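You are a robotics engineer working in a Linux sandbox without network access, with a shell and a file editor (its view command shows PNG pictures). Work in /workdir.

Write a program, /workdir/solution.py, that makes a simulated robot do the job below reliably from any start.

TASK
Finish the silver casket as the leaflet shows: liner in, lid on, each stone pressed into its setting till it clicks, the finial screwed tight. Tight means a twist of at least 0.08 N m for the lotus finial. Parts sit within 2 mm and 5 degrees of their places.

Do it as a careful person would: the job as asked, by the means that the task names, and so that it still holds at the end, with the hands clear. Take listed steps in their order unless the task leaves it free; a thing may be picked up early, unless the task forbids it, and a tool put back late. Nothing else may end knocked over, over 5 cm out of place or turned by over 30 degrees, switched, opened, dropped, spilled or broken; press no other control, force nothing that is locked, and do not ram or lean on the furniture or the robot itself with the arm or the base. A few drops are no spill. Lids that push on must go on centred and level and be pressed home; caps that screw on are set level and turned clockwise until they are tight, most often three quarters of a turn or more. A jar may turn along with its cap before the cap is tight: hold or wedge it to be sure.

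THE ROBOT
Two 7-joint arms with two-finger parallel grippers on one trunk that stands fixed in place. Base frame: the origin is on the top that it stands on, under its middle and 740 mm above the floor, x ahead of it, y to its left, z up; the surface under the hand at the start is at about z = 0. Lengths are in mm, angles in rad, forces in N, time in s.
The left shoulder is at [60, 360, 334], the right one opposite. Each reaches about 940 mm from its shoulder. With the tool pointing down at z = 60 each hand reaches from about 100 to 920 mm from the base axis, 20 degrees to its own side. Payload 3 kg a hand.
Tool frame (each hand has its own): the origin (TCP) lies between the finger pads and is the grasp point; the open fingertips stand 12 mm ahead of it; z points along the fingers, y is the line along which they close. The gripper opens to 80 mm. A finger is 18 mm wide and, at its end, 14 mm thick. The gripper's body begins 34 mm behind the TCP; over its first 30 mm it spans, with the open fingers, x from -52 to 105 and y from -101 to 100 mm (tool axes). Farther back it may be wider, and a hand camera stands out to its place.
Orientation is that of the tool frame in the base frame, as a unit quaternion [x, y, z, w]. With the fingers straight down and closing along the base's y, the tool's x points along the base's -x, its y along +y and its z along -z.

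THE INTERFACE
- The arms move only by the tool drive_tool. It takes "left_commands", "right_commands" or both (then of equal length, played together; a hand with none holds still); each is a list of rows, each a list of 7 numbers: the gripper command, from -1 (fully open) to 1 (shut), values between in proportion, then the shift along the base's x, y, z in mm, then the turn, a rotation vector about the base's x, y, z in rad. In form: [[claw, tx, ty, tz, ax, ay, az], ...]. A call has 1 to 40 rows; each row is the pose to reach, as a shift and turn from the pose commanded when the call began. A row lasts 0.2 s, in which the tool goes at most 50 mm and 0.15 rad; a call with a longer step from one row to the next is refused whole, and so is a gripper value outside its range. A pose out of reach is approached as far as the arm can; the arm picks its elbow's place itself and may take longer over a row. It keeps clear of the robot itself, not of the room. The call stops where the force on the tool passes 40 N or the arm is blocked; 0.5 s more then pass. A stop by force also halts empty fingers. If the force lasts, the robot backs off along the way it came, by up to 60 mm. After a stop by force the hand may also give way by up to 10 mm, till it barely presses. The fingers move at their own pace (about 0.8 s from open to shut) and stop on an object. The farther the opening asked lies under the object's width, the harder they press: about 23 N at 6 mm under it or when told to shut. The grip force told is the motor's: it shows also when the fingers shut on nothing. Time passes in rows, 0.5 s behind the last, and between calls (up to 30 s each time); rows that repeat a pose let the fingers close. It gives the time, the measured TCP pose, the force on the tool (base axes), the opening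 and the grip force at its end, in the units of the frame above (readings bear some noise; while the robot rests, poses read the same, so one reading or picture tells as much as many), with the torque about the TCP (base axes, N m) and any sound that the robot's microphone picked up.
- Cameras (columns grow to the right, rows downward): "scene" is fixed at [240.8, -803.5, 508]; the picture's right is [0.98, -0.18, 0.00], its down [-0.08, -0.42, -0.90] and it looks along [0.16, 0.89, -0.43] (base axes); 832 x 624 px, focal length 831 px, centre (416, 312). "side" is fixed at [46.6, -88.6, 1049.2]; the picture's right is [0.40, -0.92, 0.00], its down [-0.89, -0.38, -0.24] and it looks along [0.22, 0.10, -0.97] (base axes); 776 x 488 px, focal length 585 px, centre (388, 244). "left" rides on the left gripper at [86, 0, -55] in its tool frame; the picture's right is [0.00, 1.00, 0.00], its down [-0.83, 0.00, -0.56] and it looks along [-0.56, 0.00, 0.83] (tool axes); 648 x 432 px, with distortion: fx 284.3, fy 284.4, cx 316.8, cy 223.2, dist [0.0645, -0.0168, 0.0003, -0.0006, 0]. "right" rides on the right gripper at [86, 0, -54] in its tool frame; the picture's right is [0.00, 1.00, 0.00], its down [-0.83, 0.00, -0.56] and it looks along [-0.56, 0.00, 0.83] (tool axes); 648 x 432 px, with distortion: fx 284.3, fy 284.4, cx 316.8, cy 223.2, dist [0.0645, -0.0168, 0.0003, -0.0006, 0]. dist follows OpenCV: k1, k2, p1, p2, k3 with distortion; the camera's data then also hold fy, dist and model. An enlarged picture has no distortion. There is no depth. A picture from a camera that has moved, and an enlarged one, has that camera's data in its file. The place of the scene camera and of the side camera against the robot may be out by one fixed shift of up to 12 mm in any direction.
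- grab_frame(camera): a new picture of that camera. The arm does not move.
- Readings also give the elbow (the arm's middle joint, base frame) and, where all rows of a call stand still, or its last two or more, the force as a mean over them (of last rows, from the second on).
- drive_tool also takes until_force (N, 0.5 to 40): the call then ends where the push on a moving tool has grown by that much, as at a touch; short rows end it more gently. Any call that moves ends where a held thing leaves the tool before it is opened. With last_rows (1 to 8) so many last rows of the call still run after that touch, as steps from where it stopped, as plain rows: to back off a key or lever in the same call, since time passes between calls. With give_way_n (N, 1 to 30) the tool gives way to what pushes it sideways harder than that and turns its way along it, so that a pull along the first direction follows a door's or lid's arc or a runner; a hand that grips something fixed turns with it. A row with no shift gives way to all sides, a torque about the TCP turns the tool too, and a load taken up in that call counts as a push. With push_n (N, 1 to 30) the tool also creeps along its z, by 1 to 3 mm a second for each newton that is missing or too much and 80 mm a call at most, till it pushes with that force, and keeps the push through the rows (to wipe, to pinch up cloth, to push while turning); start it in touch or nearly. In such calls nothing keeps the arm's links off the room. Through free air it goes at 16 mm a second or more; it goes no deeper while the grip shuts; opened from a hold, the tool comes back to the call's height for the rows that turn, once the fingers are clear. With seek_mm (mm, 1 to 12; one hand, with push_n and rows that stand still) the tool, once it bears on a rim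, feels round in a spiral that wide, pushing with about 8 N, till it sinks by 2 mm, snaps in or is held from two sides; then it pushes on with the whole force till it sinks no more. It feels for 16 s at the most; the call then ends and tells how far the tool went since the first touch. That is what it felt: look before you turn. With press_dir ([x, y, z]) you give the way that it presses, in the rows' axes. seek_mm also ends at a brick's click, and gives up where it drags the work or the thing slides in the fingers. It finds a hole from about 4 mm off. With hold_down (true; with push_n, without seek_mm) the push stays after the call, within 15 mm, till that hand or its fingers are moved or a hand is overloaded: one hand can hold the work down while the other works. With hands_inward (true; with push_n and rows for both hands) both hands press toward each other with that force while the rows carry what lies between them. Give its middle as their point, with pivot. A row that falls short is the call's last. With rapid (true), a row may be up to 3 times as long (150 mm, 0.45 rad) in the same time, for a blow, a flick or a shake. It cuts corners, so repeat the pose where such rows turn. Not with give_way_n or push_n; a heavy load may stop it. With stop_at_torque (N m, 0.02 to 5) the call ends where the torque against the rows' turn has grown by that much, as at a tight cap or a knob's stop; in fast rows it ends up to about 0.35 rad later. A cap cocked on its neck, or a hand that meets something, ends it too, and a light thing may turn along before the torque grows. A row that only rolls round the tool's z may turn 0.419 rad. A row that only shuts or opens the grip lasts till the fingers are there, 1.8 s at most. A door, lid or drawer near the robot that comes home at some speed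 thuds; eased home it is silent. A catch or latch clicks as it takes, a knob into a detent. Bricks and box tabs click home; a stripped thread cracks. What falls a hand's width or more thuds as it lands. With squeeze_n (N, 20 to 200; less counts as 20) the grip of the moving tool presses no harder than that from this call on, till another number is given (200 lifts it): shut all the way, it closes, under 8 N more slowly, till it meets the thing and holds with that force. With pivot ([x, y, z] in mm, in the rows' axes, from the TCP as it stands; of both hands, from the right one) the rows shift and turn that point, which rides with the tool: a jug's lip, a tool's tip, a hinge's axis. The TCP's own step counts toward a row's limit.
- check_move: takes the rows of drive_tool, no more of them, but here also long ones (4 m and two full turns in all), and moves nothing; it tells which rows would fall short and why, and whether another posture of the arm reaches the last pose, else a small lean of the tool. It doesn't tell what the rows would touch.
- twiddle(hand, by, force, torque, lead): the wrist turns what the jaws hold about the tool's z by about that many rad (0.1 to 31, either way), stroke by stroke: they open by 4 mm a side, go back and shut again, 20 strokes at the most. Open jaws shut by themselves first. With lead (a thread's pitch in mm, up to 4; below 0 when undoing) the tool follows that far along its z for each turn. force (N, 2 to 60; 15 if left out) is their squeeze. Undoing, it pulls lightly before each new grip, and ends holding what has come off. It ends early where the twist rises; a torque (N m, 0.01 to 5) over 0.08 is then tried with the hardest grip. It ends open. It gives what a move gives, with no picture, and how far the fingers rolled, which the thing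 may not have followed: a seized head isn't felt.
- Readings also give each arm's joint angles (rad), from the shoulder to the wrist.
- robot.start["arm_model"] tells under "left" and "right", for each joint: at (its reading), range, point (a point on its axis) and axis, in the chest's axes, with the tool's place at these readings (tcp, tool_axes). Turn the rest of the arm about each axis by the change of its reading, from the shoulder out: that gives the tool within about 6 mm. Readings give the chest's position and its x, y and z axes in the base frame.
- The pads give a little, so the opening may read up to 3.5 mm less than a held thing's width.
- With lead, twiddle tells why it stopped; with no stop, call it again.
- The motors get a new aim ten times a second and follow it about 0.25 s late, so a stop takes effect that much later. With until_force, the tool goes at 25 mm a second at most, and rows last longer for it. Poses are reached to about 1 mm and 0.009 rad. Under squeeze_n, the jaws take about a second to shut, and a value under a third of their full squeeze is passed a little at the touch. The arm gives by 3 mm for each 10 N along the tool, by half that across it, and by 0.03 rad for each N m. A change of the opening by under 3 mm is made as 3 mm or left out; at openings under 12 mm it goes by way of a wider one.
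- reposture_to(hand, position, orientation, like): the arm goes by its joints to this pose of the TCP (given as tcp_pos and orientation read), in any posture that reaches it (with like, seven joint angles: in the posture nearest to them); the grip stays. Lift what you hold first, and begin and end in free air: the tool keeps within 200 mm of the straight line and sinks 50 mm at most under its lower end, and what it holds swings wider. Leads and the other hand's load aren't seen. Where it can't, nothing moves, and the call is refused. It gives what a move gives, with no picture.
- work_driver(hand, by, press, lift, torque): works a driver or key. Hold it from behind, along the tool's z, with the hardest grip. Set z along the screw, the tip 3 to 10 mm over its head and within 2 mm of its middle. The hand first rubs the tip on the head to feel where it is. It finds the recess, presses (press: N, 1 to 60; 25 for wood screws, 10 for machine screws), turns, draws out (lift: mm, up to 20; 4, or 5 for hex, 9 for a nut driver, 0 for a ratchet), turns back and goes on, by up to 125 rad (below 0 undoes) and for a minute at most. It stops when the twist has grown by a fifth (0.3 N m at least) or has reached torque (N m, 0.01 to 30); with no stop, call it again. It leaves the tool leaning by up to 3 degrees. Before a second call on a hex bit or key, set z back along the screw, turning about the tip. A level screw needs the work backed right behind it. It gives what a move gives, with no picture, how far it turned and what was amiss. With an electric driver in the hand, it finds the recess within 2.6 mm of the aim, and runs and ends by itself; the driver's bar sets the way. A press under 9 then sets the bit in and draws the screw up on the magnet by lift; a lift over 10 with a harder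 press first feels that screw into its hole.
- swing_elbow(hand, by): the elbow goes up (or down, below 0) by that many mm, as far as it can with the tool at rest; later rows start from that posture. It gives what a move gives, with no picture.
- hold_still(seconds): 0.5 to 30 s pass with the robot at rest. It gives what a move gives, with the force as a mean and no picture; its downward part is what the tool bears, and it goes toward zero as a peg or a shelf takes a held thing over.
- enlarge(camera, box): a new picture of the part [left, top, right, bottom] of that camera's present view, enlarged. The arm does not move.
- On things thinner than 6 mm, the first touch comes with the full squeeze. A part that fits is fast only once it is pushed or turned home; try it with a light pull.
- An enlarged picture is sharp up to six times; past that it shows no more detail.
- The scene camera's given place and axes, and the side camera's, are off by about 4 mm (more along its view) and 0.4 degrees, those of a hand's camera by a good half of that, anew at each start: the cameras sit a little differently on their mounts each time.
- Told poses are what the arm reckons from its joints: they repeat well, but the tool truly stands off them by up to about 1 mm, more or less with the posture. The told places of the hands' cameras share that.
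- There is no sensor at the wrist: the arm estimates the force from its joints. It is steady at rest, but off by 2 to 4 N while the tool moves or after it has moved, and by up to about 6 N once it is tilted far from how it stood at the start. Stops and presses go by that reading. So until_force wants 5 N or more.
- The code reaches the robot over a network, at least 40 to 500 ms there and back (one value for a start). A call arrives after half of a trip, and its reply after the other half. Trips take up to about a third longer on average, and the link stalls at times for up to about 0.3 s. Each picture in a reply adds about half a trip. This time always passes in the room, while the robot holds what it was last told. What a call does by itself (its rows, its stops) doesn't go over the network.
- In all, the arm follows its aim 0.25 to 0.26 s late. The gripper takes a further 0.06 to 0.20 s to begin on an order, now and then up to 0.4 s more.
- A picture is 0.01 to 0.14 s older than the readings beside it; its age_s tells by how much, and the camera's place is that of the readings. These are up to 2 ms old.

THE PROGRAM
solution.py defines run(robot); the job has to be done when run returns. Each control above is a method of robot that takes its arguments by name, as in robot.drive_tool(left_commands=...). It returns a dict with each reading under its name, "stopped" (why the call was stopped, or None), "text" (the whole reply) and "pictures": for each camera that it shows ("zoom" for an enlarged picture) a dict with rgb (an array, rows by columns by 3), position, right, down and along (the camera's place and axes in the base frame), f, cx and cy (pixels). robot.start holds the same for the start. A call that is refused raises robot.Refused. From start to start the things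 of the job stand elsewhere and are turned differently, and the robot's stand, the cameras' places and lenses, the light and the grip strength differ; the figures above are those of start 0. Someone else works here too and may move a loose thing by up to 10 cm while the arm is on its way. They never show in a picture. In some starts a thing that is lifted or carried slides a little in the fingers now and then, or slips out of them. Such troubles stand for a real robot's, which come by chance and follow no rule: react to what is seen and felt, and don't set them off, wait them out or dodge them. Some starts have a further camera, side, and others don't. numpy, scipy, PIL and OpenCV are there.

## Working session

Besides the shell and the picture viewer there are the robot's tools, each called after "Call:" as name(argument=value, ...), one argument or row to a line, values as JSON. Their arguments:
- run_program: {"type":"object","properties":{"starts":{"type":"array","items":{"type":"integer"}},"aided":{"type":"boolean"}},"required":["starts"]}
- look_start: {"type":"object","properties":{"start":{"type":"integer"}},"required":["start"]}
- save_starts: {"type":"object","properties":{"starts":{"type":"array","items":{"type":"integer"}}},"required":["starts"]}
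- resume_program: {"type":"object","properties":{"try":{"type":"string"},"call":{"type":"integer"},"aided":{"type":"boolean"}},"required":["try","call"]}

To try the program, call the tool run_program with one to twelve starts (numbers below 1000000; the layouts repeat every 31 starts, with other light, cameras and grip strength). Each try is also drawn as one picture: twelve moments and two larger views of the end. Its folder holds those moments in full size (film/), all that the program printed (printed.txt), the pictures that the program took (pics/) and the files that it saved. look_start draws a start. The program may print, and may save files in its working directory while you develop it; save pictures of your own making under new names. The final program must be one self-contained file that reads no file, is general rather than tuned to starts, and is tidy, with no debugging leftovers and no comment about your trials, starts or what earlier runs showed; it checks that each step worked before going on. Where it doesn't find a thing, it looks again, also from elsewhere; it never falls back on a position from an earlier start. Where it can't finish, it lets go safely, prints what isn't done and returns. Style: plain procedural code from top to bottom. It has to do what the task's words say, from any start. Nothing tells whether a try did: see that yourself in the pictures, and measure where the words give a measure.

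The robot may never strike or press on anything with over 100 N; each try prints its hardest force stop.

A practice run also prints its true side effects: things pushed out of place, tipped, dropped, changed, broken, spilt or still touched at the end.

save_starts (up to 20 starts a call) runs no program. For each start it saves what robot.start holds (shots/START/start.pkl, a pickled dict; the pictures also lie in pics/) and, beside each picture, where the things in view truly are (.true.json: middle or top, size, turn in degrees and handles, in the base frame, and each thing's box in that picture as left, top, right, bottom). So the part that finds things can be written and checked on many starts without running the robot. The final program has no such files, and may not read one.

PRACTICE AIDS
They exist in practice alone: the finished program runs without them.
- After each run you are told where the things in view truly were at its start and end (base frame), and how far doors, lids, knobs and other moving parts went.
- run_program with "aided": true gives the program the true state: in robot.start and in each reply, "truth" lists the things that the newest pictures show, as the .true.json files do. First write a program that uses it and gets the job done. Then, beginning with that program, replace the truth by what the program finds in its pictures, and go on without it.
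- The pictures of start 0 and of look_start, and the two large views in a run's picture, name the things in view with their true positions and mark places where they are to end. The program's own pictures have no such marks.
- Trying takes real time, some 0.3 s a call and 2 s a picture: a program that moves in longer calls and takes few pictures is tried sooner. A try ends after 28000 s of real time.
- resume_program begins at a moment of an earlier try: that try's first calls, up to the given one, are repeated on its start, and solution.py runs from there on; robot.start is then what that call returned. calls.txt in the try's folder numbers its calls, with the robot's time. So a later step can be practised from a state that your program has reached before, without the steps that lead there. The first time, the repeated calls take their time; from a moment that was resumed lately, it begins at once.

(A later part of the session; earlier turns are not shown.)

```bash
cd /workdir; ls dev dev/src; wc -l dev/src/*.py; cat dev/build.sh; cat dev/t_seq.py
```

```text
dev:
_a.py
_b.py
_c.py
_e.py
a1.py
base.py
build.sh
c1.py
c2.py
c3.py
c4.py
c5.py
c6.py
e1.py
e2.py
e3.py
e4.py
e5.py
e6.py
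e7.py
e8.py
e9.py
ed.py
k004.npy
lid004.npy
mont.py
off.py
p1.py
p2.py
resume.sh
sol.py
src
st.py
sv.py
t.py
t1.py
t2.py
t_all.py
t_all2.py
t_box.py
t_cal.py
t_false.py
t_fin.py
t_fin2.py
t_held.py
t_ov.py
t_plan.py
t_res.py
t_seq.py
t_shape.py
t_st.py
t_survey.py
t_why.py
tr.sh
vis.py
x1.py
x2.py
x3.py
x4.py

dev/src:
00_head.py
05_parts.py
10_kin.py
20_room.py
30_move.py
40_see.py
45_fit.py
50_survey.py
55_measure.py
60_plan.py
70_handle.py
80_assemble.py
90_main.py
99_trace.py
   90 dev/src/00_head.py
   69 dev/src/05_parts.py
   82 dev/src/10_kin.py
  104 dev/src/20_room.py
  269 dev/src/30_move.py
   65 dev/src/40_see.py
  146 dev/src/45_fit.py
  197 dev/src/50_survey.py
  230 dev/src/55_measure.py
  237 dev/src/60_plan.py
  145 dev/src/70_handle.py
  205 dev/src/80_assemble.py
   68 dev/src/90_main.py
   21 dev/src/99_trace.py
 1928 total
#!/bin/bash
# build.sh [final]  -> /workdir/solution.py (and dev/sol.py for offline use)
cd /workdir/dev
cat src/*.py > sol.py
if [ "$1" = final ]; then grep -v '#D$' sol.py > ../solution.py; else cp sol.py ../solution.py; fi
[ -n "$2" ] && cat "$2" >> ../solution.py
python3 -c "import ast;ast.parse(open('/workdir/solution.py').read())"
# simulate whole plan sequences offline
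from off import *
import sys,sol
sol.trace=lambda *a: None
for n in [int(a) for a in sys.argv[1:]] or range(31):
    out=[]; jobs=ideal(n); t0=time.time()
    for j in jobs:
        p=j['p']; s=[]; j['detours']=0; j['ease'],j['setter']=easiest_placing(p,j)
        for k in range(6):
            o=best_plan(p,j)
            if not o: s.append('NONE'); break
            tilt=round(np.degrees(np.arcsin(o['tool'][2,0])))
            if o['final']:
                if s or o['cost']>7: s.append('%s%.0f'%(o['hand'][0],o['cost']))
                break
            s.append('(%d,%d)%s%.0f:%d>%d'%(*middle(p)[:2],o['hand'][0],o['cost'],tilt,o['after'])+('w%d'%o['opening'] if o['opening']>45 else ''))
            hold=inverse(o['tool'])@p['pose']; hold[1,3]-=apply(hold,(0,0,GRIPS[p['kind']][0]))[1]
            state['held']=(o['hand'],p,hold); state['now']=dict(state['now'],**{o['hand']+'_width':width_along(p,o['tool'][:3,1])})
            j['detours']+=1
            for share in (1,.85,.6,0):
                W=ways_down(j,o['after']*share)
                if W: break
            state['held']=None
            if not W: s.append('NOROOM'); break
            if share<1: s.append('share%.2f'%share)
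            T=W[0][0]@hold; p['pose']=rested(p,T,state['heights'][2][cells(middle(dict(p,pose=T)))])
        else: s.append('LOOP')
        if len(s)>(2 if j['kind']=='finial' or 1 else 0) or s and s[-1][0] in 'NL': out.append(j['kind'][:3]+' '+' '.join(s)+';')
        p['pose']=seat(j)
    print(n,'%.0fs'%(time.time()-t0),' '.join(out),flush=True)
```

```bash
cd /workdir/dev; ./build.sh dev; (python3 t_seq.py $(seq 0 2 30) > /tmp/seq_a.txt 2>&1 &) ; (python3 t_seq.py $(seq 1 2 29) > /tmp/seq_b.txt 2>&1 &) ; cat src/00_head.py src/05_parts.py src/10_kin.py src/20_room.py
```

```text
"""Finish the silver casket: liner in, lid on, stones pressed home, finial screwed tight.

Lengths are in mm and angles in degrees (joint angles in rad). Poses are 4x4 matrices.
A part's own frame has its origin in the middle of its underside and z up.
"""
import cv2
import numpy as np
from scipy.optimize import least_squares
from scipy.spatial.transform import Rotation

HANDS = ("left", "right")
SIDE = {"left": 1, "right": -1}
FINGERTIP = 12.0        # how far the fingertips stand ahead of the grasp point
TRANSITS = (150, 200, 270, 360)     # heights of the grasp point on the way from place to place
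CEILING = 112.0         # how high a tool that points straight down can go close to its own shoulder

state = {}              # the robot, its latest readings and what is known of the bench


class Stuck(Exception):
    """The job cannot go on."""


class Slipped(Exception):
    """The held part has left the fingers."""


# ---------------------------------------------------------------- geometry

def pose(position=(0, 0, 0), axes=np.eye(3)):
    T = np.eye(4)
    T[:3, :3], T[:3, 3] = axes, position
    return T


def shift(x=0.0, y=0.0, z=0.0):
    return pose((x, y, z))


def turn(x=0.0, y=0.0, z=0.0):
    return pose(axes=Rotation.from_rotvec([x, y, z], degrees=True).as_matrix())


def inverse(T):
    return pose(-T[:3, :3].T @ T[:3, 3], T[:3, :3].T)


def apply(T, points):
    return np.asarray(points, float) @ T[:3, :3].T + T[:3, 3]


def unit(v):
    return v / (np.linalg.norm(v, axis=-1, keepdims=True) + 1e-12)


def downward(yaw, tilt=0.0):
    """A tool that points down, leaning toward the heading yaw by tilt (camera side up)."""
    return turn(z=yaw) @ turn(y=180 + tilt)


def heading(T):
    return np.degrees(np.arctan2(T[1, 0], T[0, 0]))


def lean(T):
    return np.degrees(np.arccos(np.clip(T[2, 2], -1, 1)))


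def difference(A, B):
    """The shift and the rotation vector (rad) that take pose A to pose B."""
    return B[:3, 3] - A[:3, 3], Rotation.from_matrix(B[:3, :3] @ A[:3, :3].T).as_rotvec()


def apart(A, B):
    step, spin = difference(A, B)
    return np.linalg.norm(step), np.degrees(np.linalg.norm(spin))


def above(T, height):
    return shift(z=height) @ T


def at_height(T, z):
    return shift(z=z - T[2, 3]) @ T


def lattice(xs, ys, zs):
    return np.stack(np.meshgrid(xs, ys, zs, indexing="ij"), -1).reshape(-1, 3).astype(float)


# ---------------------------------------------------------------- the parts' shapes
# Edges are arrays of points, each with the direction of the edge there.

def rectangle(a, b, z, centre=(0, 0), spacing=3.0):
    corners = np.array([[a, b, z], [-a, b, z], [-a, -b, z], [a, -b, z]], float) + [*centre, 0]
    return np.vstack([line(p, q, spacing) for p, q in zip(corners, np.roll(corners, -1, 0))])


def line(p, q, spacing=3.0):
    p, q = np.array(p, float), np.array(q, float)
    count = max(2, round(np.linalg.norm(q - p) / spacing))
    share = (np.arange(count)[:, None] + 0.5) / count
    return np.stack([p + share * (q - p), np.tile(unit(q - p), (count, 1))], 1)


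def oval(a, b, z, centre=(0, 0), count=16):
    angle = np.arange(count) * 2 * np.pi / count
    points = np.c_[centre[0] + a * np.cos(angle), centre[1] + b * np.sin(angle), np.full(count, z)]
    return np.stack([points, unit(np.c_[-a * np.sin(angle), b * np.cos(angle), 0 * angle])], 1)


def block(a, b, z, centre=(0, 0)):
    return lattice([-a, a], [-b, b], [0, z]) + [*centre, 0]


def slab(a, b, z):
    return lattice(np.linspace(-a, a, 11), np.linspace(-b, b, 8), [0, z])


def layered(outline, profile):
    """The corners of a solid whose outline is scaled as the profile says at each height."""
    return np.vstack([outline * [scale, scale, 0] + [0, 0, z] for scale, z in profile])


def cabochon(outline, a, b, crown):
    """The six rings of a stone's corners: chamfered base, upright wall and crown."""
    return np.vstack([outline * [a - 0.65, b - 0.65, 0], layered(outline * [a, b, 0], [(1, 0.7), (1, 7)] + crown)])


LID_TOP = 10.0          # the lid's top face, over the lid's underside
BOSS_TOP = 24.0
PITCH = 0.8             # of the stud on the boss, which the finial runs down by about six turns
STONES = ("turquoise", "amethyst", "garnet")
SETTINGS = {"turquoise": [(31, 0), (-31, 0)], "amethyst": [(0, 29), (0, -29)],
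            "garnet": [(46, 29), (46, -29), (-46, 29), (-46, -29)]}
HUES = {"turquoise": (-1, 1, 0), "amethyst": (0, -1, 1), "garnet": (1, -1, 0)}   # weights of log RGB
FINIAL_PROFILE = [(9, 0), (9, 9), (10.3, 12), (10.3, 20), (7.8, 26), (3, 31), (0.8, 34)]
DOME = [(0.93, 8), (0.74, 9.1), (0.4, 10)]
CORNERS = {
    "turquoise": cabochon(oval(1, 1, 0)[:, 0], 8, 11, [(0.9, 9.1), (0.74, 10), (0.4, 11)]),
    "amethyst": cabochon(block(1, 1, 0)[[0, 4, 6, 2]], 6.5, 6.5, DOME),
    "garnet": cabochon(oval(1, 1, 0, count=20)[:, 0], 6, 6, DOME),
    "finial": layered(oval(1, 1, 0, count=24)[:, 0], FINIAL_PROFILE)}
SOLIDS = {
    "casket": [block(77, 57, 12), block(59, 41, 52)],
    "liner": [slab(54, 36, 28)],
    "lid": [slab(59, 41, LID_TOP), block(7, 7, BOSS_TOP), block(2.5, 2.5, 32)]
    + [block(8, 8 + 4 * (kind == "turquoise"), LID_TOP + 3.4, at) for kind in STONES for at in SETTINGS[kind]],
    "board": [block(72.5, 80, 8)],
    **{kind: [corners] for kind, corners in CORNERS.items()}}
EDGES = {
    "casket": np.vstack([rectangle(58, 40, 52), rectangle(54.7, 36.7, 50.7)]),
    "liner": np.vstack([rectangle(54, 36, 27), rectangle(51, 33, 27)] + [line((x, -31, 27.5), (x, 31, 27.5), 2) for x in (3, -3)]),
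    "lid": np.vstack([rectangle(59, 41, LID_TOP - 1.05)]
                     + [rectangle(12.5, 7, LID_TOP, (x, y), 1.8) for x in (23.5, -23.5) for y in (29, -29)]),
    "board": rectangle(72.5, 80, 8)}
SKIRTS = {"liner": rectangle(54, 36, 2.4), "lid": rectangle(59, 41, 6)}   # seen from outside only


# ---------------------------------------------------------------- the arms' kinematics

def forward(hand, q):
    """Tool positions and axes, and each joint's point and axis, for rows of joint angles."""
    model = state["arms"][hand]
    R = np.tile(np.eye(3), (len(q), 1, 1))
    origin = np.tile(state["chest"], (len(q), 1))
    points, axes = [], []
    for j in range(7):
        axis, point = unit(np.array(model["axis"][j])), np.array(model["point"][j])
        points.append(R @ point + origin)
        axes.append(R @ axis)
        K = np.cross(np.eye(3), axis)
        angle = (q[:, j] - model["at"][j])[:, None, None]
        R = R @ (np.eye(3) + np.sin(angle) * K + (1 - np.cos(angle)) * (K @ K))
        origin = points[-1] - R @ point
    return (R @ np.array(model["tcp"]) + origin, R @ np.array(model["tool_axes"]).T,
            np.stack(points, 1), np.stack(axes, 1))


def strain(hand, q):
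    """How awkward postures are (near joint limits, twisted), and the gradient of that."""
    low, high = np.array(state["arms"][hand]["range"]).T
    under, over = np.exp((low - q) / 0.15), np.exp((q - high) / 0.15)
    twist = np.array([0, 0, 0.6, 0, 0.3, 0, 0])
    return (4 * (under + over) + twist * q * q).sum(1), 4 * (over - under) / 0.15 + 2 * twist * q


def solve_joints(hand, targets, q, rounds, relax=0.0):
    """Damped least squares from the rows of q to the targets; also tells which got there."""
    low, high = np.array(state["arms"][hand]["range"]).T
    for k in range(rounds):
        tcp, R, points, axes = forward(hand, q)
        spin = 0.5 * np.cross(R, targets[:, :3, :3], axis=1).sum(2)
        error = np.c_[(targets[:, :3, 3] - tcp) / 300, spin]
        J = np.concatenate([np.cross(axes, tcp[:, None] - points) / 300, axes], 2)
        drift = np.clip(-relax * (k < rounds - 5) * strain(hand, q)[1], -0.1, 0.1)
        wanted = error - (drift[:, None] @ J)[:, 0]
        normal = J.transpose(0, 2, 1) @ J + 3e-4 * np.eye(6)
        step = drift + (J @ np.linalg.solve(normal, wanted[..., None]))[..., 0]
        step /= np.maximum(1, np.abs(step).max(1, keepdims=True) / 0.4)
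        q = np.clip(q + step, low + 0.07, high - 0.07)
    facing = (R * targets[:, :3, :3]).sum((1, 2)) > 2
    return q, facing & (np.linalg.norm(error, axis=1) < 0.004)


def shoulder_gap(hand, q):
    """For each posture, how far the wrist stays from the other arm's shoulder."""
    wrist = forward(hand, q)[2][:, [4, 6]]
    return np.linalg.norm(wrist - state["chest"] - (60, -360 * SIDE[hand], 0), axis=2).min(1)


def trespass(hand, q):
    """A cost for postures that come near the other arm, bend the wrist back or are like one that was refused."""
    gap = shoulder_gap(hand, q)
    cost = np.where(gap < 230, np.inf, np.maximum(290 - gap, 0) / 20) + 4 * (q[:, 5] < 0)
    for refused in state["refused"][hand]:
        cost += 6 * (np.abs(q - refused) < [0.2] * 6 + [0.6]).all(1)
    return cost


def postures(hand, targets):
    """For each tool pose the easiest posture that keeps the arm clear, and its cost."""
    low, high = np.array(state["arms"][hand]["range"]).T
    seeds = np.array([[0, 0.1, a, 2.4, b, 0.9, 0] for a in (0, -1, 1) for b in (0, -1.5, 1.5)]
                     + [[0, 0.25, 1.3 * way, 2.8, 2.4 * way, -0.35, 0] for way in (1, -1)])   # the wrist bent back
    goals = np.repeat(np.array(targets), len(seeds), 0)
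    q = np.tile(seeds, (len(targets), 1))
    tcp, R, points, axes = forward(hand, q)
    have, want = (tcp - points[:, 0]) @ [1, 1j, 0], (goals[:, :3, 3] - points[:, 0]) @ [1, 1j, 0]
    q[:, 0] = axes[:, 0, 2] * np.angle(want / have)
    tcp, R, points, axes = forward(hand, q)
    roll = np.arctan2((goals[:, :3, 0] * np.cross(axes[:, 6], R[:, :, 0])).sum(1),
                      (goals[:, :3, 0] * R[:, :, 0]).sum(1))
    middle = (low[6] + high[6]) / 2
    q[:, 6] = (roll - middle + np.pi) % (2 * np.pi) + middle - np.pi
    q, reached = solve_joints(hand, goals, np.clip(q, low, high), 28, relax=0.15)
    cost = np.where(reached & (arm_clearance(hand, q) > 0), strain(hand, q)[0] + trespass(hand, q), np.inf)
    cost, q = cost.reshape(len(targets), -1), q.reshape(len(targets), -1, 7)
    return q[np.arange(len(q)), cost.argmin(1)], cost.min(1)


# ---------------------------------------------------------------- keeping clear of things

CELL = 2.0                                  # the bench is mapped in squares of this size
MAP_X, MAP_Y = np.meshgrid(np.arange(-200, 800, CELL), np.arange(-900, 900, CELL), indexing="ij")
PLATE = 104.0                               # the height of the plate that juts out from the camera post

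HAND_BODY = np.vstack([
    lattice([-14, 0, 14], np.linspace(-100, 100, 19), [-34]),
    lattice([-22, 22], np.linspace(-102, 102, 19), [-62, -110]),
    lattice([-52, -40, -29], [-22, -8, 8, 22], [-44, -66, -89]),
    *[lattice([x], [-17, 0, 17], [z]) for x, z in ((93, -47), (102, -60), (111, -73), (74, -61), (50, -85))],
    lattice([-60, 0, 60], [-60, 0, 60], [-108, -170])])


def finger_points(opening, shutting=False):
    """Points round the fingers, or round all that they sweep as they shut."""
    across = np.arange(opening / 2 + 14.5, 3 if shutting else opening / 2, -4.65)
    tip = lattice(np.linspace(-9, 9, 5), across, [FINGERTIP, 4, -6])
    root = lattice([-10, 0, 10], opening / 2 + np.array([14, 20, 26]), [-22])
    return np.vstack([tip, root, tip * [1, -1, 1], root * [1, -1, 1]])


def cells(points):
    """The map's row and column under each point."""
    i = np.rint((points[..., 0] - MAP_X[0, 0]) / CELL).astype(int)
    j = np.rint((points[..., 1] - MAP_Y[0, 0]) / CELL).astype(int)
    return i.clip(0, MAP_X.shape[0] - 1), j.clip(0, MAP_X.shape[1] - 1)


def disc(radius):
    steps = np.arange(-round(radius / CELL), round(radius / CELL) + 1) * CELL
    return (np.hypot(steps[:, None], steps) < radius + 0.9).astype(np.uint8)


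def distance_within(mask):
    """For each square of the mask, how far away the nearest square outside it is."""
    return cv2.distanceTransform(mask.astype(np.uint8), cv2.DIST_L2, 3) * CELL


def footprint(points):
    """The map's squares under the convex hull of the points."""
    mask = np.zeros(MAP_X.shape, np.uint8)
    i, j = cells(points)
    cv2.fillConvexPoly(mask, cv2.convexHull(np.c_[j, i].astype(np.int32)), 1)
    return mask > 0


def robot_heights():
    """The heights of the robot's own fixed parts: camera post, its leaning pole, arm bases."""
    x, y = MAP_X, np.abs(MAP_Y)
    shoulder = np.hypot(np.maximum(x - 60, 0), y - 360)
    return np.max([
        46.0 * (np.hypot(x, y) < 51),
        62.0 * ((x < 36) & (y < 36)),
        PLATE * ((x < 73) & (y < 29)),
        (y < 22) * np.clip(115 + 3.7 * (20 - x), 0, 900),
        142.0 * (shoulder < 101),
        400.0 * (shoulder < 70)], 0).astype(np.float32)


def map_obstacles(without=None):
    """Maps the height of all that stands on the bench, grown by several margins."""
    heights = state["ground"].copy()
    for part in state["parts"]:
        if part is not without:
            for solid in SOLIDS[part["kind"]]:
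                points = apply(part["pose"], solid)
                heights = np.maximum(heights, footprint(points) * np.float32(points[:, 2].max()))
    state["heights"] = {margin: cv2.dilate(heights, disc(margin)) for margin in (2, 4, 8)}
    for margin in range(16, 89, 8):
        state["heights"][margin] = cv2.dilate(state["heights"][margin - 8], disc(8))


def clearance(tools, points, margin):
    """For each tool pose, how far the lowest of its points stays over the obstacles."""
    tools = np.array(tools)
    placed = points @ tools[:, :3, :3].transpose(0, 2, 1) + tools[:, None, :3, 3]
    heights = state["heights"][margin][cells(placed)]
    under_plate = (heights == PLATE) & (placed[..., 0] > 54 + margin) & (placed[..., 2] < 70)
    return (placed[..., 2] - heights * ~under_plate).min(1)


def crowding(tools, points, prices):
    """A cost for each tool pose: the prices of the margins within which its points come near a thing."""
    return sum(np.where(clearance(tools, points, margin) < spare, price, 0) for margin, spare, price in prices)


def body_crowding(tools):
    return crowding(tools, HAND_BODY, ((2, 2.5, np.inf), (4, 4, 3), (8, 6, 2), (16, 6, 1), (56, 6, 0.3)))


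def finger_crowding(tools, opening, shutting=False):
    return crowding(tools, finger_points(opening, shutting), ((2, 0.3, np.inf), (8, 0.3, 1), (16, 0.3, 0.3)))


def arm_clearance(hand, q, margin=48):
    """For each posture, how far the forearm and the wrist stay over the obstacles."""
    tcp, R, points, _ = forward(hand, q)
    elbow, wrist, flange = points[:, 3], points[:, 4], tcp - 195 * R[:, :, 2]
    balls = np.stack([flange] + [wrist + k * (elbow - wrist) for k in (-0.05, 0.1, 0.25, 0.4)], 1)
    spare = (balls[..., 2] - 56 - state["heights"][margin][cells(balls)]).min(1)
    return np.minimum(spare, elbow[:, 2] - 330)
```

```bash
cd /workdir/dev; cat src/30_move.py src/40_see.py
```

```text
# ---------------------------------------------------------------- moving

def call(control, **arguments):
    """Calls a control of the robot, keeps its readings and what was heard, and watches the held part."""
    reply = getattr(state["robot"], control)(**arguments)
    if "left_tcp_pos" in reply:
        state["now"] = reply
    if "truth" in reply: state["truth"] = reply["truth"]  #D
    state["calls"] = state.get("calls", 0) + 1  #D
    watch(control, reply)  #D
    state["heard"] += str(reply.get("heard") or "")
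    if reply.get("heard") or (reply.get("stopped") and "asked" not in reply["stopped"]): trace("!!", control, reply.get("heard"), (reply.get("stopped") or "")[:100])  #D
    if state["held"] and ("left the tool" in str(reply.get("stopped")) or reading(state["held"][0], "width") < 1):
        state["held"] = None
        raise Slipped()
    return reply


def reading(hand, name):
    return np.array(state["now"][f"{hand}_{name}"], float)


def holds(hand, part):
    """Whether the fingers stand as far apart as a proper grip on the part has them."""
    return reading(hand, "width") > {"liner": 1.5, "lid": 11, "finial": 13}.get(part["kind"], 6)


def tool(hand):
    return pose(reading(hand, "tcp_pos"), Rotation.from_quat(reading(hand, "orientation")).as_matrix())


def rows_for(hand, changes):
    """Commands that take the tool through these shifts and turns, the grip staying as it is."""
    claw = 1 - state["opening"][hand] / 40
    return {f"{hand}_commands": [[float(v) for v in (claw, *step, *spin)] for step, spin in changes]}


def nudge(hand, step, spin=(0, 0, 0), stride=45.0, rest=0, **options):
    """Shifts and turns the tool from where it was last sent. True if nothing stopped it."""
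    step, spin = np.array(step, float), np.array(spin, float)
    count = min(int(np.ceil(max(np.linalg.norm(step) / stride, np.linalg.norm(spin) / 0.14, 1))), 40 - rest)
    shares = [k / count for k in range(1, count + 1)] + [1.0] * rest
    return not call("drive_tool", **rows_for(hand, [(s * step, s * spin) for s in shares]), **options)["stopped"]


def can_reach(hand, targets):
    """Whether the robot can take the tool through these poses from where it is."""
    text = call("check_move", **rows_for(hand, [difference(tool(hand), T) for T in targets]))["text"]
    if "fall short" in text: trace("cannot reach", hand, targets[-1][:3, 3], text[28:150])  #D
    return "fall short" not in text


def move(hand, target, **options):
    """Moves the tool in a straight line. True if it got there."""
    free = nudge(hand, *difference(tool(hand), target), **options)
    gap, angle = apart(tool(hand), target)
    if not (free and gap < 4 and angle < 2): trace("move fell short", hand, target[:3, 3], gap, angle, free)  #D
    return free and gap < 4 and angle < 2


def settle(hand, target, within=0.3, **options):
    """Corrects the tool's pose until it reads as the target."""
    for share in (1, 0.8, 0.6, 0.6, 0.6):
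        step, spin = difference(tool(hand), target)
        free = nudge(hand, share * step, share * spin, stride=1.5 if options else 4.0, rest=2, **options)
        gap, angle = apart(tool(hand), target)
        if not free or gap < within and angle < 0.5:
            break


def set_opening(hand, opening):
    state["opening"][hand] = float(np.clip(opening, 0, 80))
    nudge(hand, (0, 0, 0))


def lower(hand, depth, stride=3.0, force=9):
    """Lowers the tool gently by depth or until it touches. True if it touched."""
    return not nudge(hand, (0, 0, -depth), stride=stride, until_force=force)


def rise(hand, z):
    """Takes the tool straight up to the height z, as far as the arm can."""
    if tool(hand)[2, 3] < z - 3:
        nudge(hand, (0, 0, z - tool(hand)[2, 3]))


def tool_path(hand, start, end, count):
    """The postures and the tool's poses on the way from one posture to another."""
    q = np.linspace(start, end, count)
    return q, [pose(p, axes) for p, axes in zip(*forward(hand, q)[:2])]


def hand_points(hand):
    """Points round the hand and what it holds, in the tool's frame."""
    points = [HAND_BODY, finger_points(state["opening"][hand])]
    if state["held"] and state["held"][0] == hand:
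        points.append(corners(*state["held"][1:]))
    return np.vstack(points)


def swing_is_clear(hand, start, end):
    """Whether the hand and the arm stay well clear while the joints go from start to end."""
    q, tools = tool_path(hand, start, end, 30)
    return clearance(tools, hand_points(hand), 16).min() > 25 and arm_clearance(hand, q).min() > -5


def glide(hand, target, q):
    """Leads the tool along the way that it takes when the joints go to q. True if it got there."""
    joints = reading(hand, "joint angles")
    tools = tool_path(hand, joints, q, int(np.clip(np.abs(q - joints).max() / 0.05, 4, 39)))[1][1:-1] + [target]
    try:
        if can_reach(hand, tools):
            call("drive_tool", **rows_for(hand, [difference(tool(hand), T) for T in tools]))
    except state["robot"].Refused:
        return False
    return apart(tool(hand), target)[0] < 5


def swing(hand, target, q):
    """Takes the arm by its joints to the target, in the posture q. True if it got there."""
    try:
        call("reposture_to", hand=hand, position=target[:3, 3].tolist(), like=q.tolist(),
             orientation=Rotation.from_matrix(target[:3, :3]).as_quat().tolist())
    except state["robot"].Refused as refusal:
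        trace("swing refused", hand, target[:3, 3], q, refusal)  #D
        return False
    if np.abs(reading(hand, "joint angles") - q).max() > .3: trace("posture differs", reading(hand, "joint angles"), q)  #D
    return apart(tool(hand), target)[0] < 5


def swing_by_stages(hand, target, q):
    """The same swing in short stages, which the arm takes where it refuses the whole."""
    stages, tools = tool_path(hand, reading(hand, "joint angles"), q, 7)
    return all(swing(hand, T, stage) for T, stage in zip(tools[1:-1] + [target], stages[1:]))


def raised(hand, target, q, z):
    """The target and its posture carried straight up to the height z; None if out of reach."""
    top = at_height(target, max(z, target[2, 3]))
    for height in np.linspace(target[2, 3], top[2, 3], 5)[1:]:
        rows, reached = solve_joints(hand, at_height(target, height)[None], q[None], 9, relax=0.03)
        q = rows[0]
        if not reached[0]:
            return None
    return top, q


def gates(hand, T, q):
    """Roomy poses at travelling height that a free, straight line joins to the pose T with the
    posture q, each with the posture there; the nearest first."""
    top = at_height(T, max(TRANSITS[0], T[2, 3]))
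    exits = np.vstack([(0, 0, 0), lattice((60, 120, 200), (0, 40, -40, 80, -80), (0, 25))])    # how far, which way, tilt
    ends = np.array([shift(*top[:3, 3]) @ turn(z=way) @ shift(far, 0, tilt) @ turn(y=-tilt) @ turn(z=-way) @ pose(axes=T[:3, :3])
                     for far, way, tilt in exits])
    q, points, good = np.tile(q, (len(ends), 1)), hand_points(hand), True
    free = [clearance([T], point[None], 2)[0] > 0 for point in points]      # the map overstates the arms' bases
    for share in np.linspace(0, 1, 11)[1:]:
        tools = T + share * (ends - T)
        q, reached = solve_joints(hand, tools, q, 7, relax=0.04)
        good = good & reached & (clearance(tools, points[free], 2) > 0) & (arm_clearance(hand, q) > 0)
    tightness = (exits @ (1, 0, 12) + 300 * (clearance(ends, points, 40) < 10) + 400 * (q[:, 5] < -0.35)
                 + 300 * (arm_clearance(hand, q, 80) < 0) + 300 * (shoulder_gap(hand, q) < 270))
    good &= clearance(ends, points, 2) > 0
    return [(ends[i], q[i]) for i in np.argsort(tightness) if good[i]]


def line_to(hand, target):
    """The tool's poses on the straight line to the target."""
    step, spin = difference(tool(hand), target)
    return [varied(tool(hand), share * np.r_[step, np.degrees(spin)]) for share in np.linspace(0, 1, 16)]


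def line_clearance(hand, target):
    """How far the hand stays over the obstacles on the straight line to the target."""
    return clearance(line_to(hand, target), hand_points(hand), 8).min()


def steer(hand, target):
    """Moves the tool in a straight line, slowly where it passes close by things. True if it got there."""
    return apart(tool(hand), target)[0] < 3 or move(hand, target, stride=30 if line_clearance(hand, target) > 4 else 4)


def come_out(hand):
    """Takes the tool from among the things up to travelling height."""
    for end, _ in gates(hand, tool(hand), reading(hand, "joint angles"))[:5]:
        if apart(tool(hand), end)[0] < 3 or can_reach(hand, line_to(hand, end)) and steer(hand, end):
            break


def swing_over(hand, target, q):
    """Takes the tool through free air, no higher than it has to, to a place right over the target."""
    come_out(hand)
    way = target, q
    for z in TRANSITS:
        way = raised(hand, target, q, z) or way
        rise(hand, z)
        if swing_is_clear(hand, reading(hand, "joint angles"), way[1]):
            return swing(hand, *way) or swing_by_stages(hand, *way) or glide(hand, *way)
    trace("no clear swing", hand, target[:3, 3], z)  #D
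    return False


def waypoint(hand, x, y, z):
    """Swings the hand to a free place on its own side, if need be from high over the bench."""
    target = shift(x, SIDE[hand] * y, z) @ downward(SIDE[hand] * np.degrees(np.arctan2(y - 360, x - 60)))
    q = postures(hand, [target])[0][0]
    if swing_over(hand, target, q):
        return True
    hand_back_off(hand)
    level = pose(tool(hand)[:3, 3], downward(0)[:3, :3])
    return tool(hand)[2, 3] > 400 and swing(hand, level, postures(hand, [level])[0][0]) and swing_over(hand, target, q)


def hand_back_off(hand):
    """Draws the hand up and toward the free middle of its reach, by a level way if it cannot rise."""
    rise(hand, 430)
    middle = pose((430, SIDE[hand] * 250, 430), tool(hand)[:3, :3])
    if not move(hand, middle):
        level = at_height(middle, tool(hand)[2, 3] - 10)
        if clearance(line_to(hand, level)[3:], hand_points(hand), 2).min() > 4 and move(hand, level):
            move(hand, middle)


def park(hand):
    if not state["parked"][hand]:
        state["parked"][hand] = waypoint(hand, 170, 760, 430)
    if not state["parked"][hand]:
        raise Stuck(f"the {hand} arm cannot be moved out of the way")


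def way_is_clear(hand, target):
    return line_clearance(hand, target) > 4 and can_reach(hand, [target])


def travel(hand, target, q, height=0):
    """Parks the other arm and brings this one to that height over the target, where its posture
    is to be q. True if it got there and can go on down."""
    park(HANDS[hand == "left"])
    state["parked"][hand] = False
    end = shift(z=height) @ target
    near = apart(tool(hand), end)[0] < 30 and (np.abs(reading(hand, "joint angles") - q) < [0.5] * 6 + [1.7]).all()
    if near and line_clearance(hand, end) > 4 and can_reach(hand, [end, target]) and move(hand, end):
        return True
    way_in = next(iter(gates(hand, end, q)), None)
    if way_in and (swing_over(hand, *way_in)
                   or waypoint(hand, 400, 150, 170 if state["held"] else 400) and swing_over(hand, *way_in)):
        if can_reach(hand, [way_in[0], end, target]):
            straight = np.linalg.norm(way_in[0][:2, 3] - end[:2, 3]) < 1
            if (straight or steer(hand, way_in[0])) and steer(hand, end):
                return True
    trace("travel failed", hand, target[:3, 3], q, way_in and way_in[0][:3, 3])  #D
    state["refused"][hand].append(q)
    return False


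def travel_to_any(targets, costs=None, hands=HANDS):
    """Brings a hand to the easiest of the tool poses. Gives the hand, or None."""
    costs = body_crowding(targets) + (0 if costs is None else np.array(costs))
    options = []
    for hand in hands:
        q, effort = postures(hand, targets)
        total = costs + effort + 0.7 * state["parked"][hand]
        options += [(total[i], hand, i, q[i]) for i in np.flatnonzero(np.isfinite(total))]
    for _, hand, i, q in sorted(options, key=lambda option: option[0])[:6]:
        if travel(hand, targets[i], q):
            return hand
    return None


# ---------------------------------------------------------------- pictures

def told_camera(picture):
    return pose(picture["position"], np.array([picture["right"], picture["down"], picture["along"]]).T)


def make_view(hand, picture):
    """A hand camera's picture, with the tool's pose and the calibrated camera's pose."""
    holder = told_camera(picture) @ inverse(state["told mount"][hand])
    smooth = cv2.GaussianBlur(np.asarray(picture["rgb"], np.float32), (0, 0), 0.8)
    view = dict(picture, hand=hand, tool=holder, camera=holder @ state["mount"][hand],
                opening=float(reading(hand, "width")), log=np.log(smooth + 12))
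    grain = np.median(np.linalg.norm(np.diff(view["log"], axis=0), axis=2))
    return dict(view, free=unobstructed(view), grain=grain)


def project(view, points):
    """Where points of the base frame fall in a view, in pixels."""
    seen = apply(inverse(view["camera"]), points)
    depth = np.maximum(seen[..., 2], 1)
    x, y = seen[..., 0] / depth, seen[..., 1] / depth
    if view.get("dist") is not None:
        k1, k2, p1, p2, k3 = view["dist"]
        r2 = np.minimum(x * x + y * y, 2.5)
        gain = 1 + r2 * (k1 + r2 * (k2 + r2 * k3))
        x, y = (x * gain + 2 * p1 * x * y + p2 * (r2 + 2 * x * x),
                y * gain + 2 * p2 * x * y + p1 * (r2 + 2 * y * y))
    return np.stack([view["cx"] + view["f"] * x, view["cy"] + view.get("fy", view["f"]) * y], -1) - 0.5


def sample(image, pixels):
    """The image's values at an array of pixels (rows by columns by 2)."""
    return cv2.remap(image, pixels.astype(np.float32), None, cv2.INTER_LINEAR, borderMode=cv2.BORDER_REPLICATE)


def unobstructed(view):
    """The part of a view that the hand's own fingers leave free."""
    mask = np.zeros(view["rgb"].shape[:2], np.uint8)
    mask[5:-3, 4:-4] = 1
    inner = view["opening"] / 2 - 0.4
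    for side in (1, -1):
        for block in (lattice([-9.4, 9.4], [inner, inner + 16], [-7, 12.2]),
                      np.vstack([lattice([-11, 11], [inner + 8, inner + 21], [-5]),
                                 lattice([-12, 12], [inner + 14, inner + 32], [-40])])):
            outline = project(view, apply(view["tool"], block * [1, side, 1]))
            cv2.fillConvexPoly(mask, cv2.convexHull(outline.astype(np.int32)), 0)
    return mask


def wide_view(hand):
    return make_view(hand, call("grab_frame", camera=hand)["pictures"][hand])


def close_view(hand, points, margin):
    """An enlarged view of the points, with a margin round them."""
    lens = dict(state["lens"][hand], camera=tool(hand) @ state["mount"][hand])
    sideways = margin * np.vstack([lens["camera"][:3, :2].T, -lens["camera"][:3, :2].T])
    pixels = project(lens, points[:, None] + sideways).reshape(-1, 2)
    size = np.array(lens["rgb"].shape[1::-1])
    low = np.clip(pixels.min(0), 0, size - 40)
    high = np.clip(pixels.max(0), low + 40, size)
    reply = call("enlarge", camera=hand, box=[int(v) for v in (*low, *high)])
    return make_view(hand, reply["pictures"]["zoom"])
```

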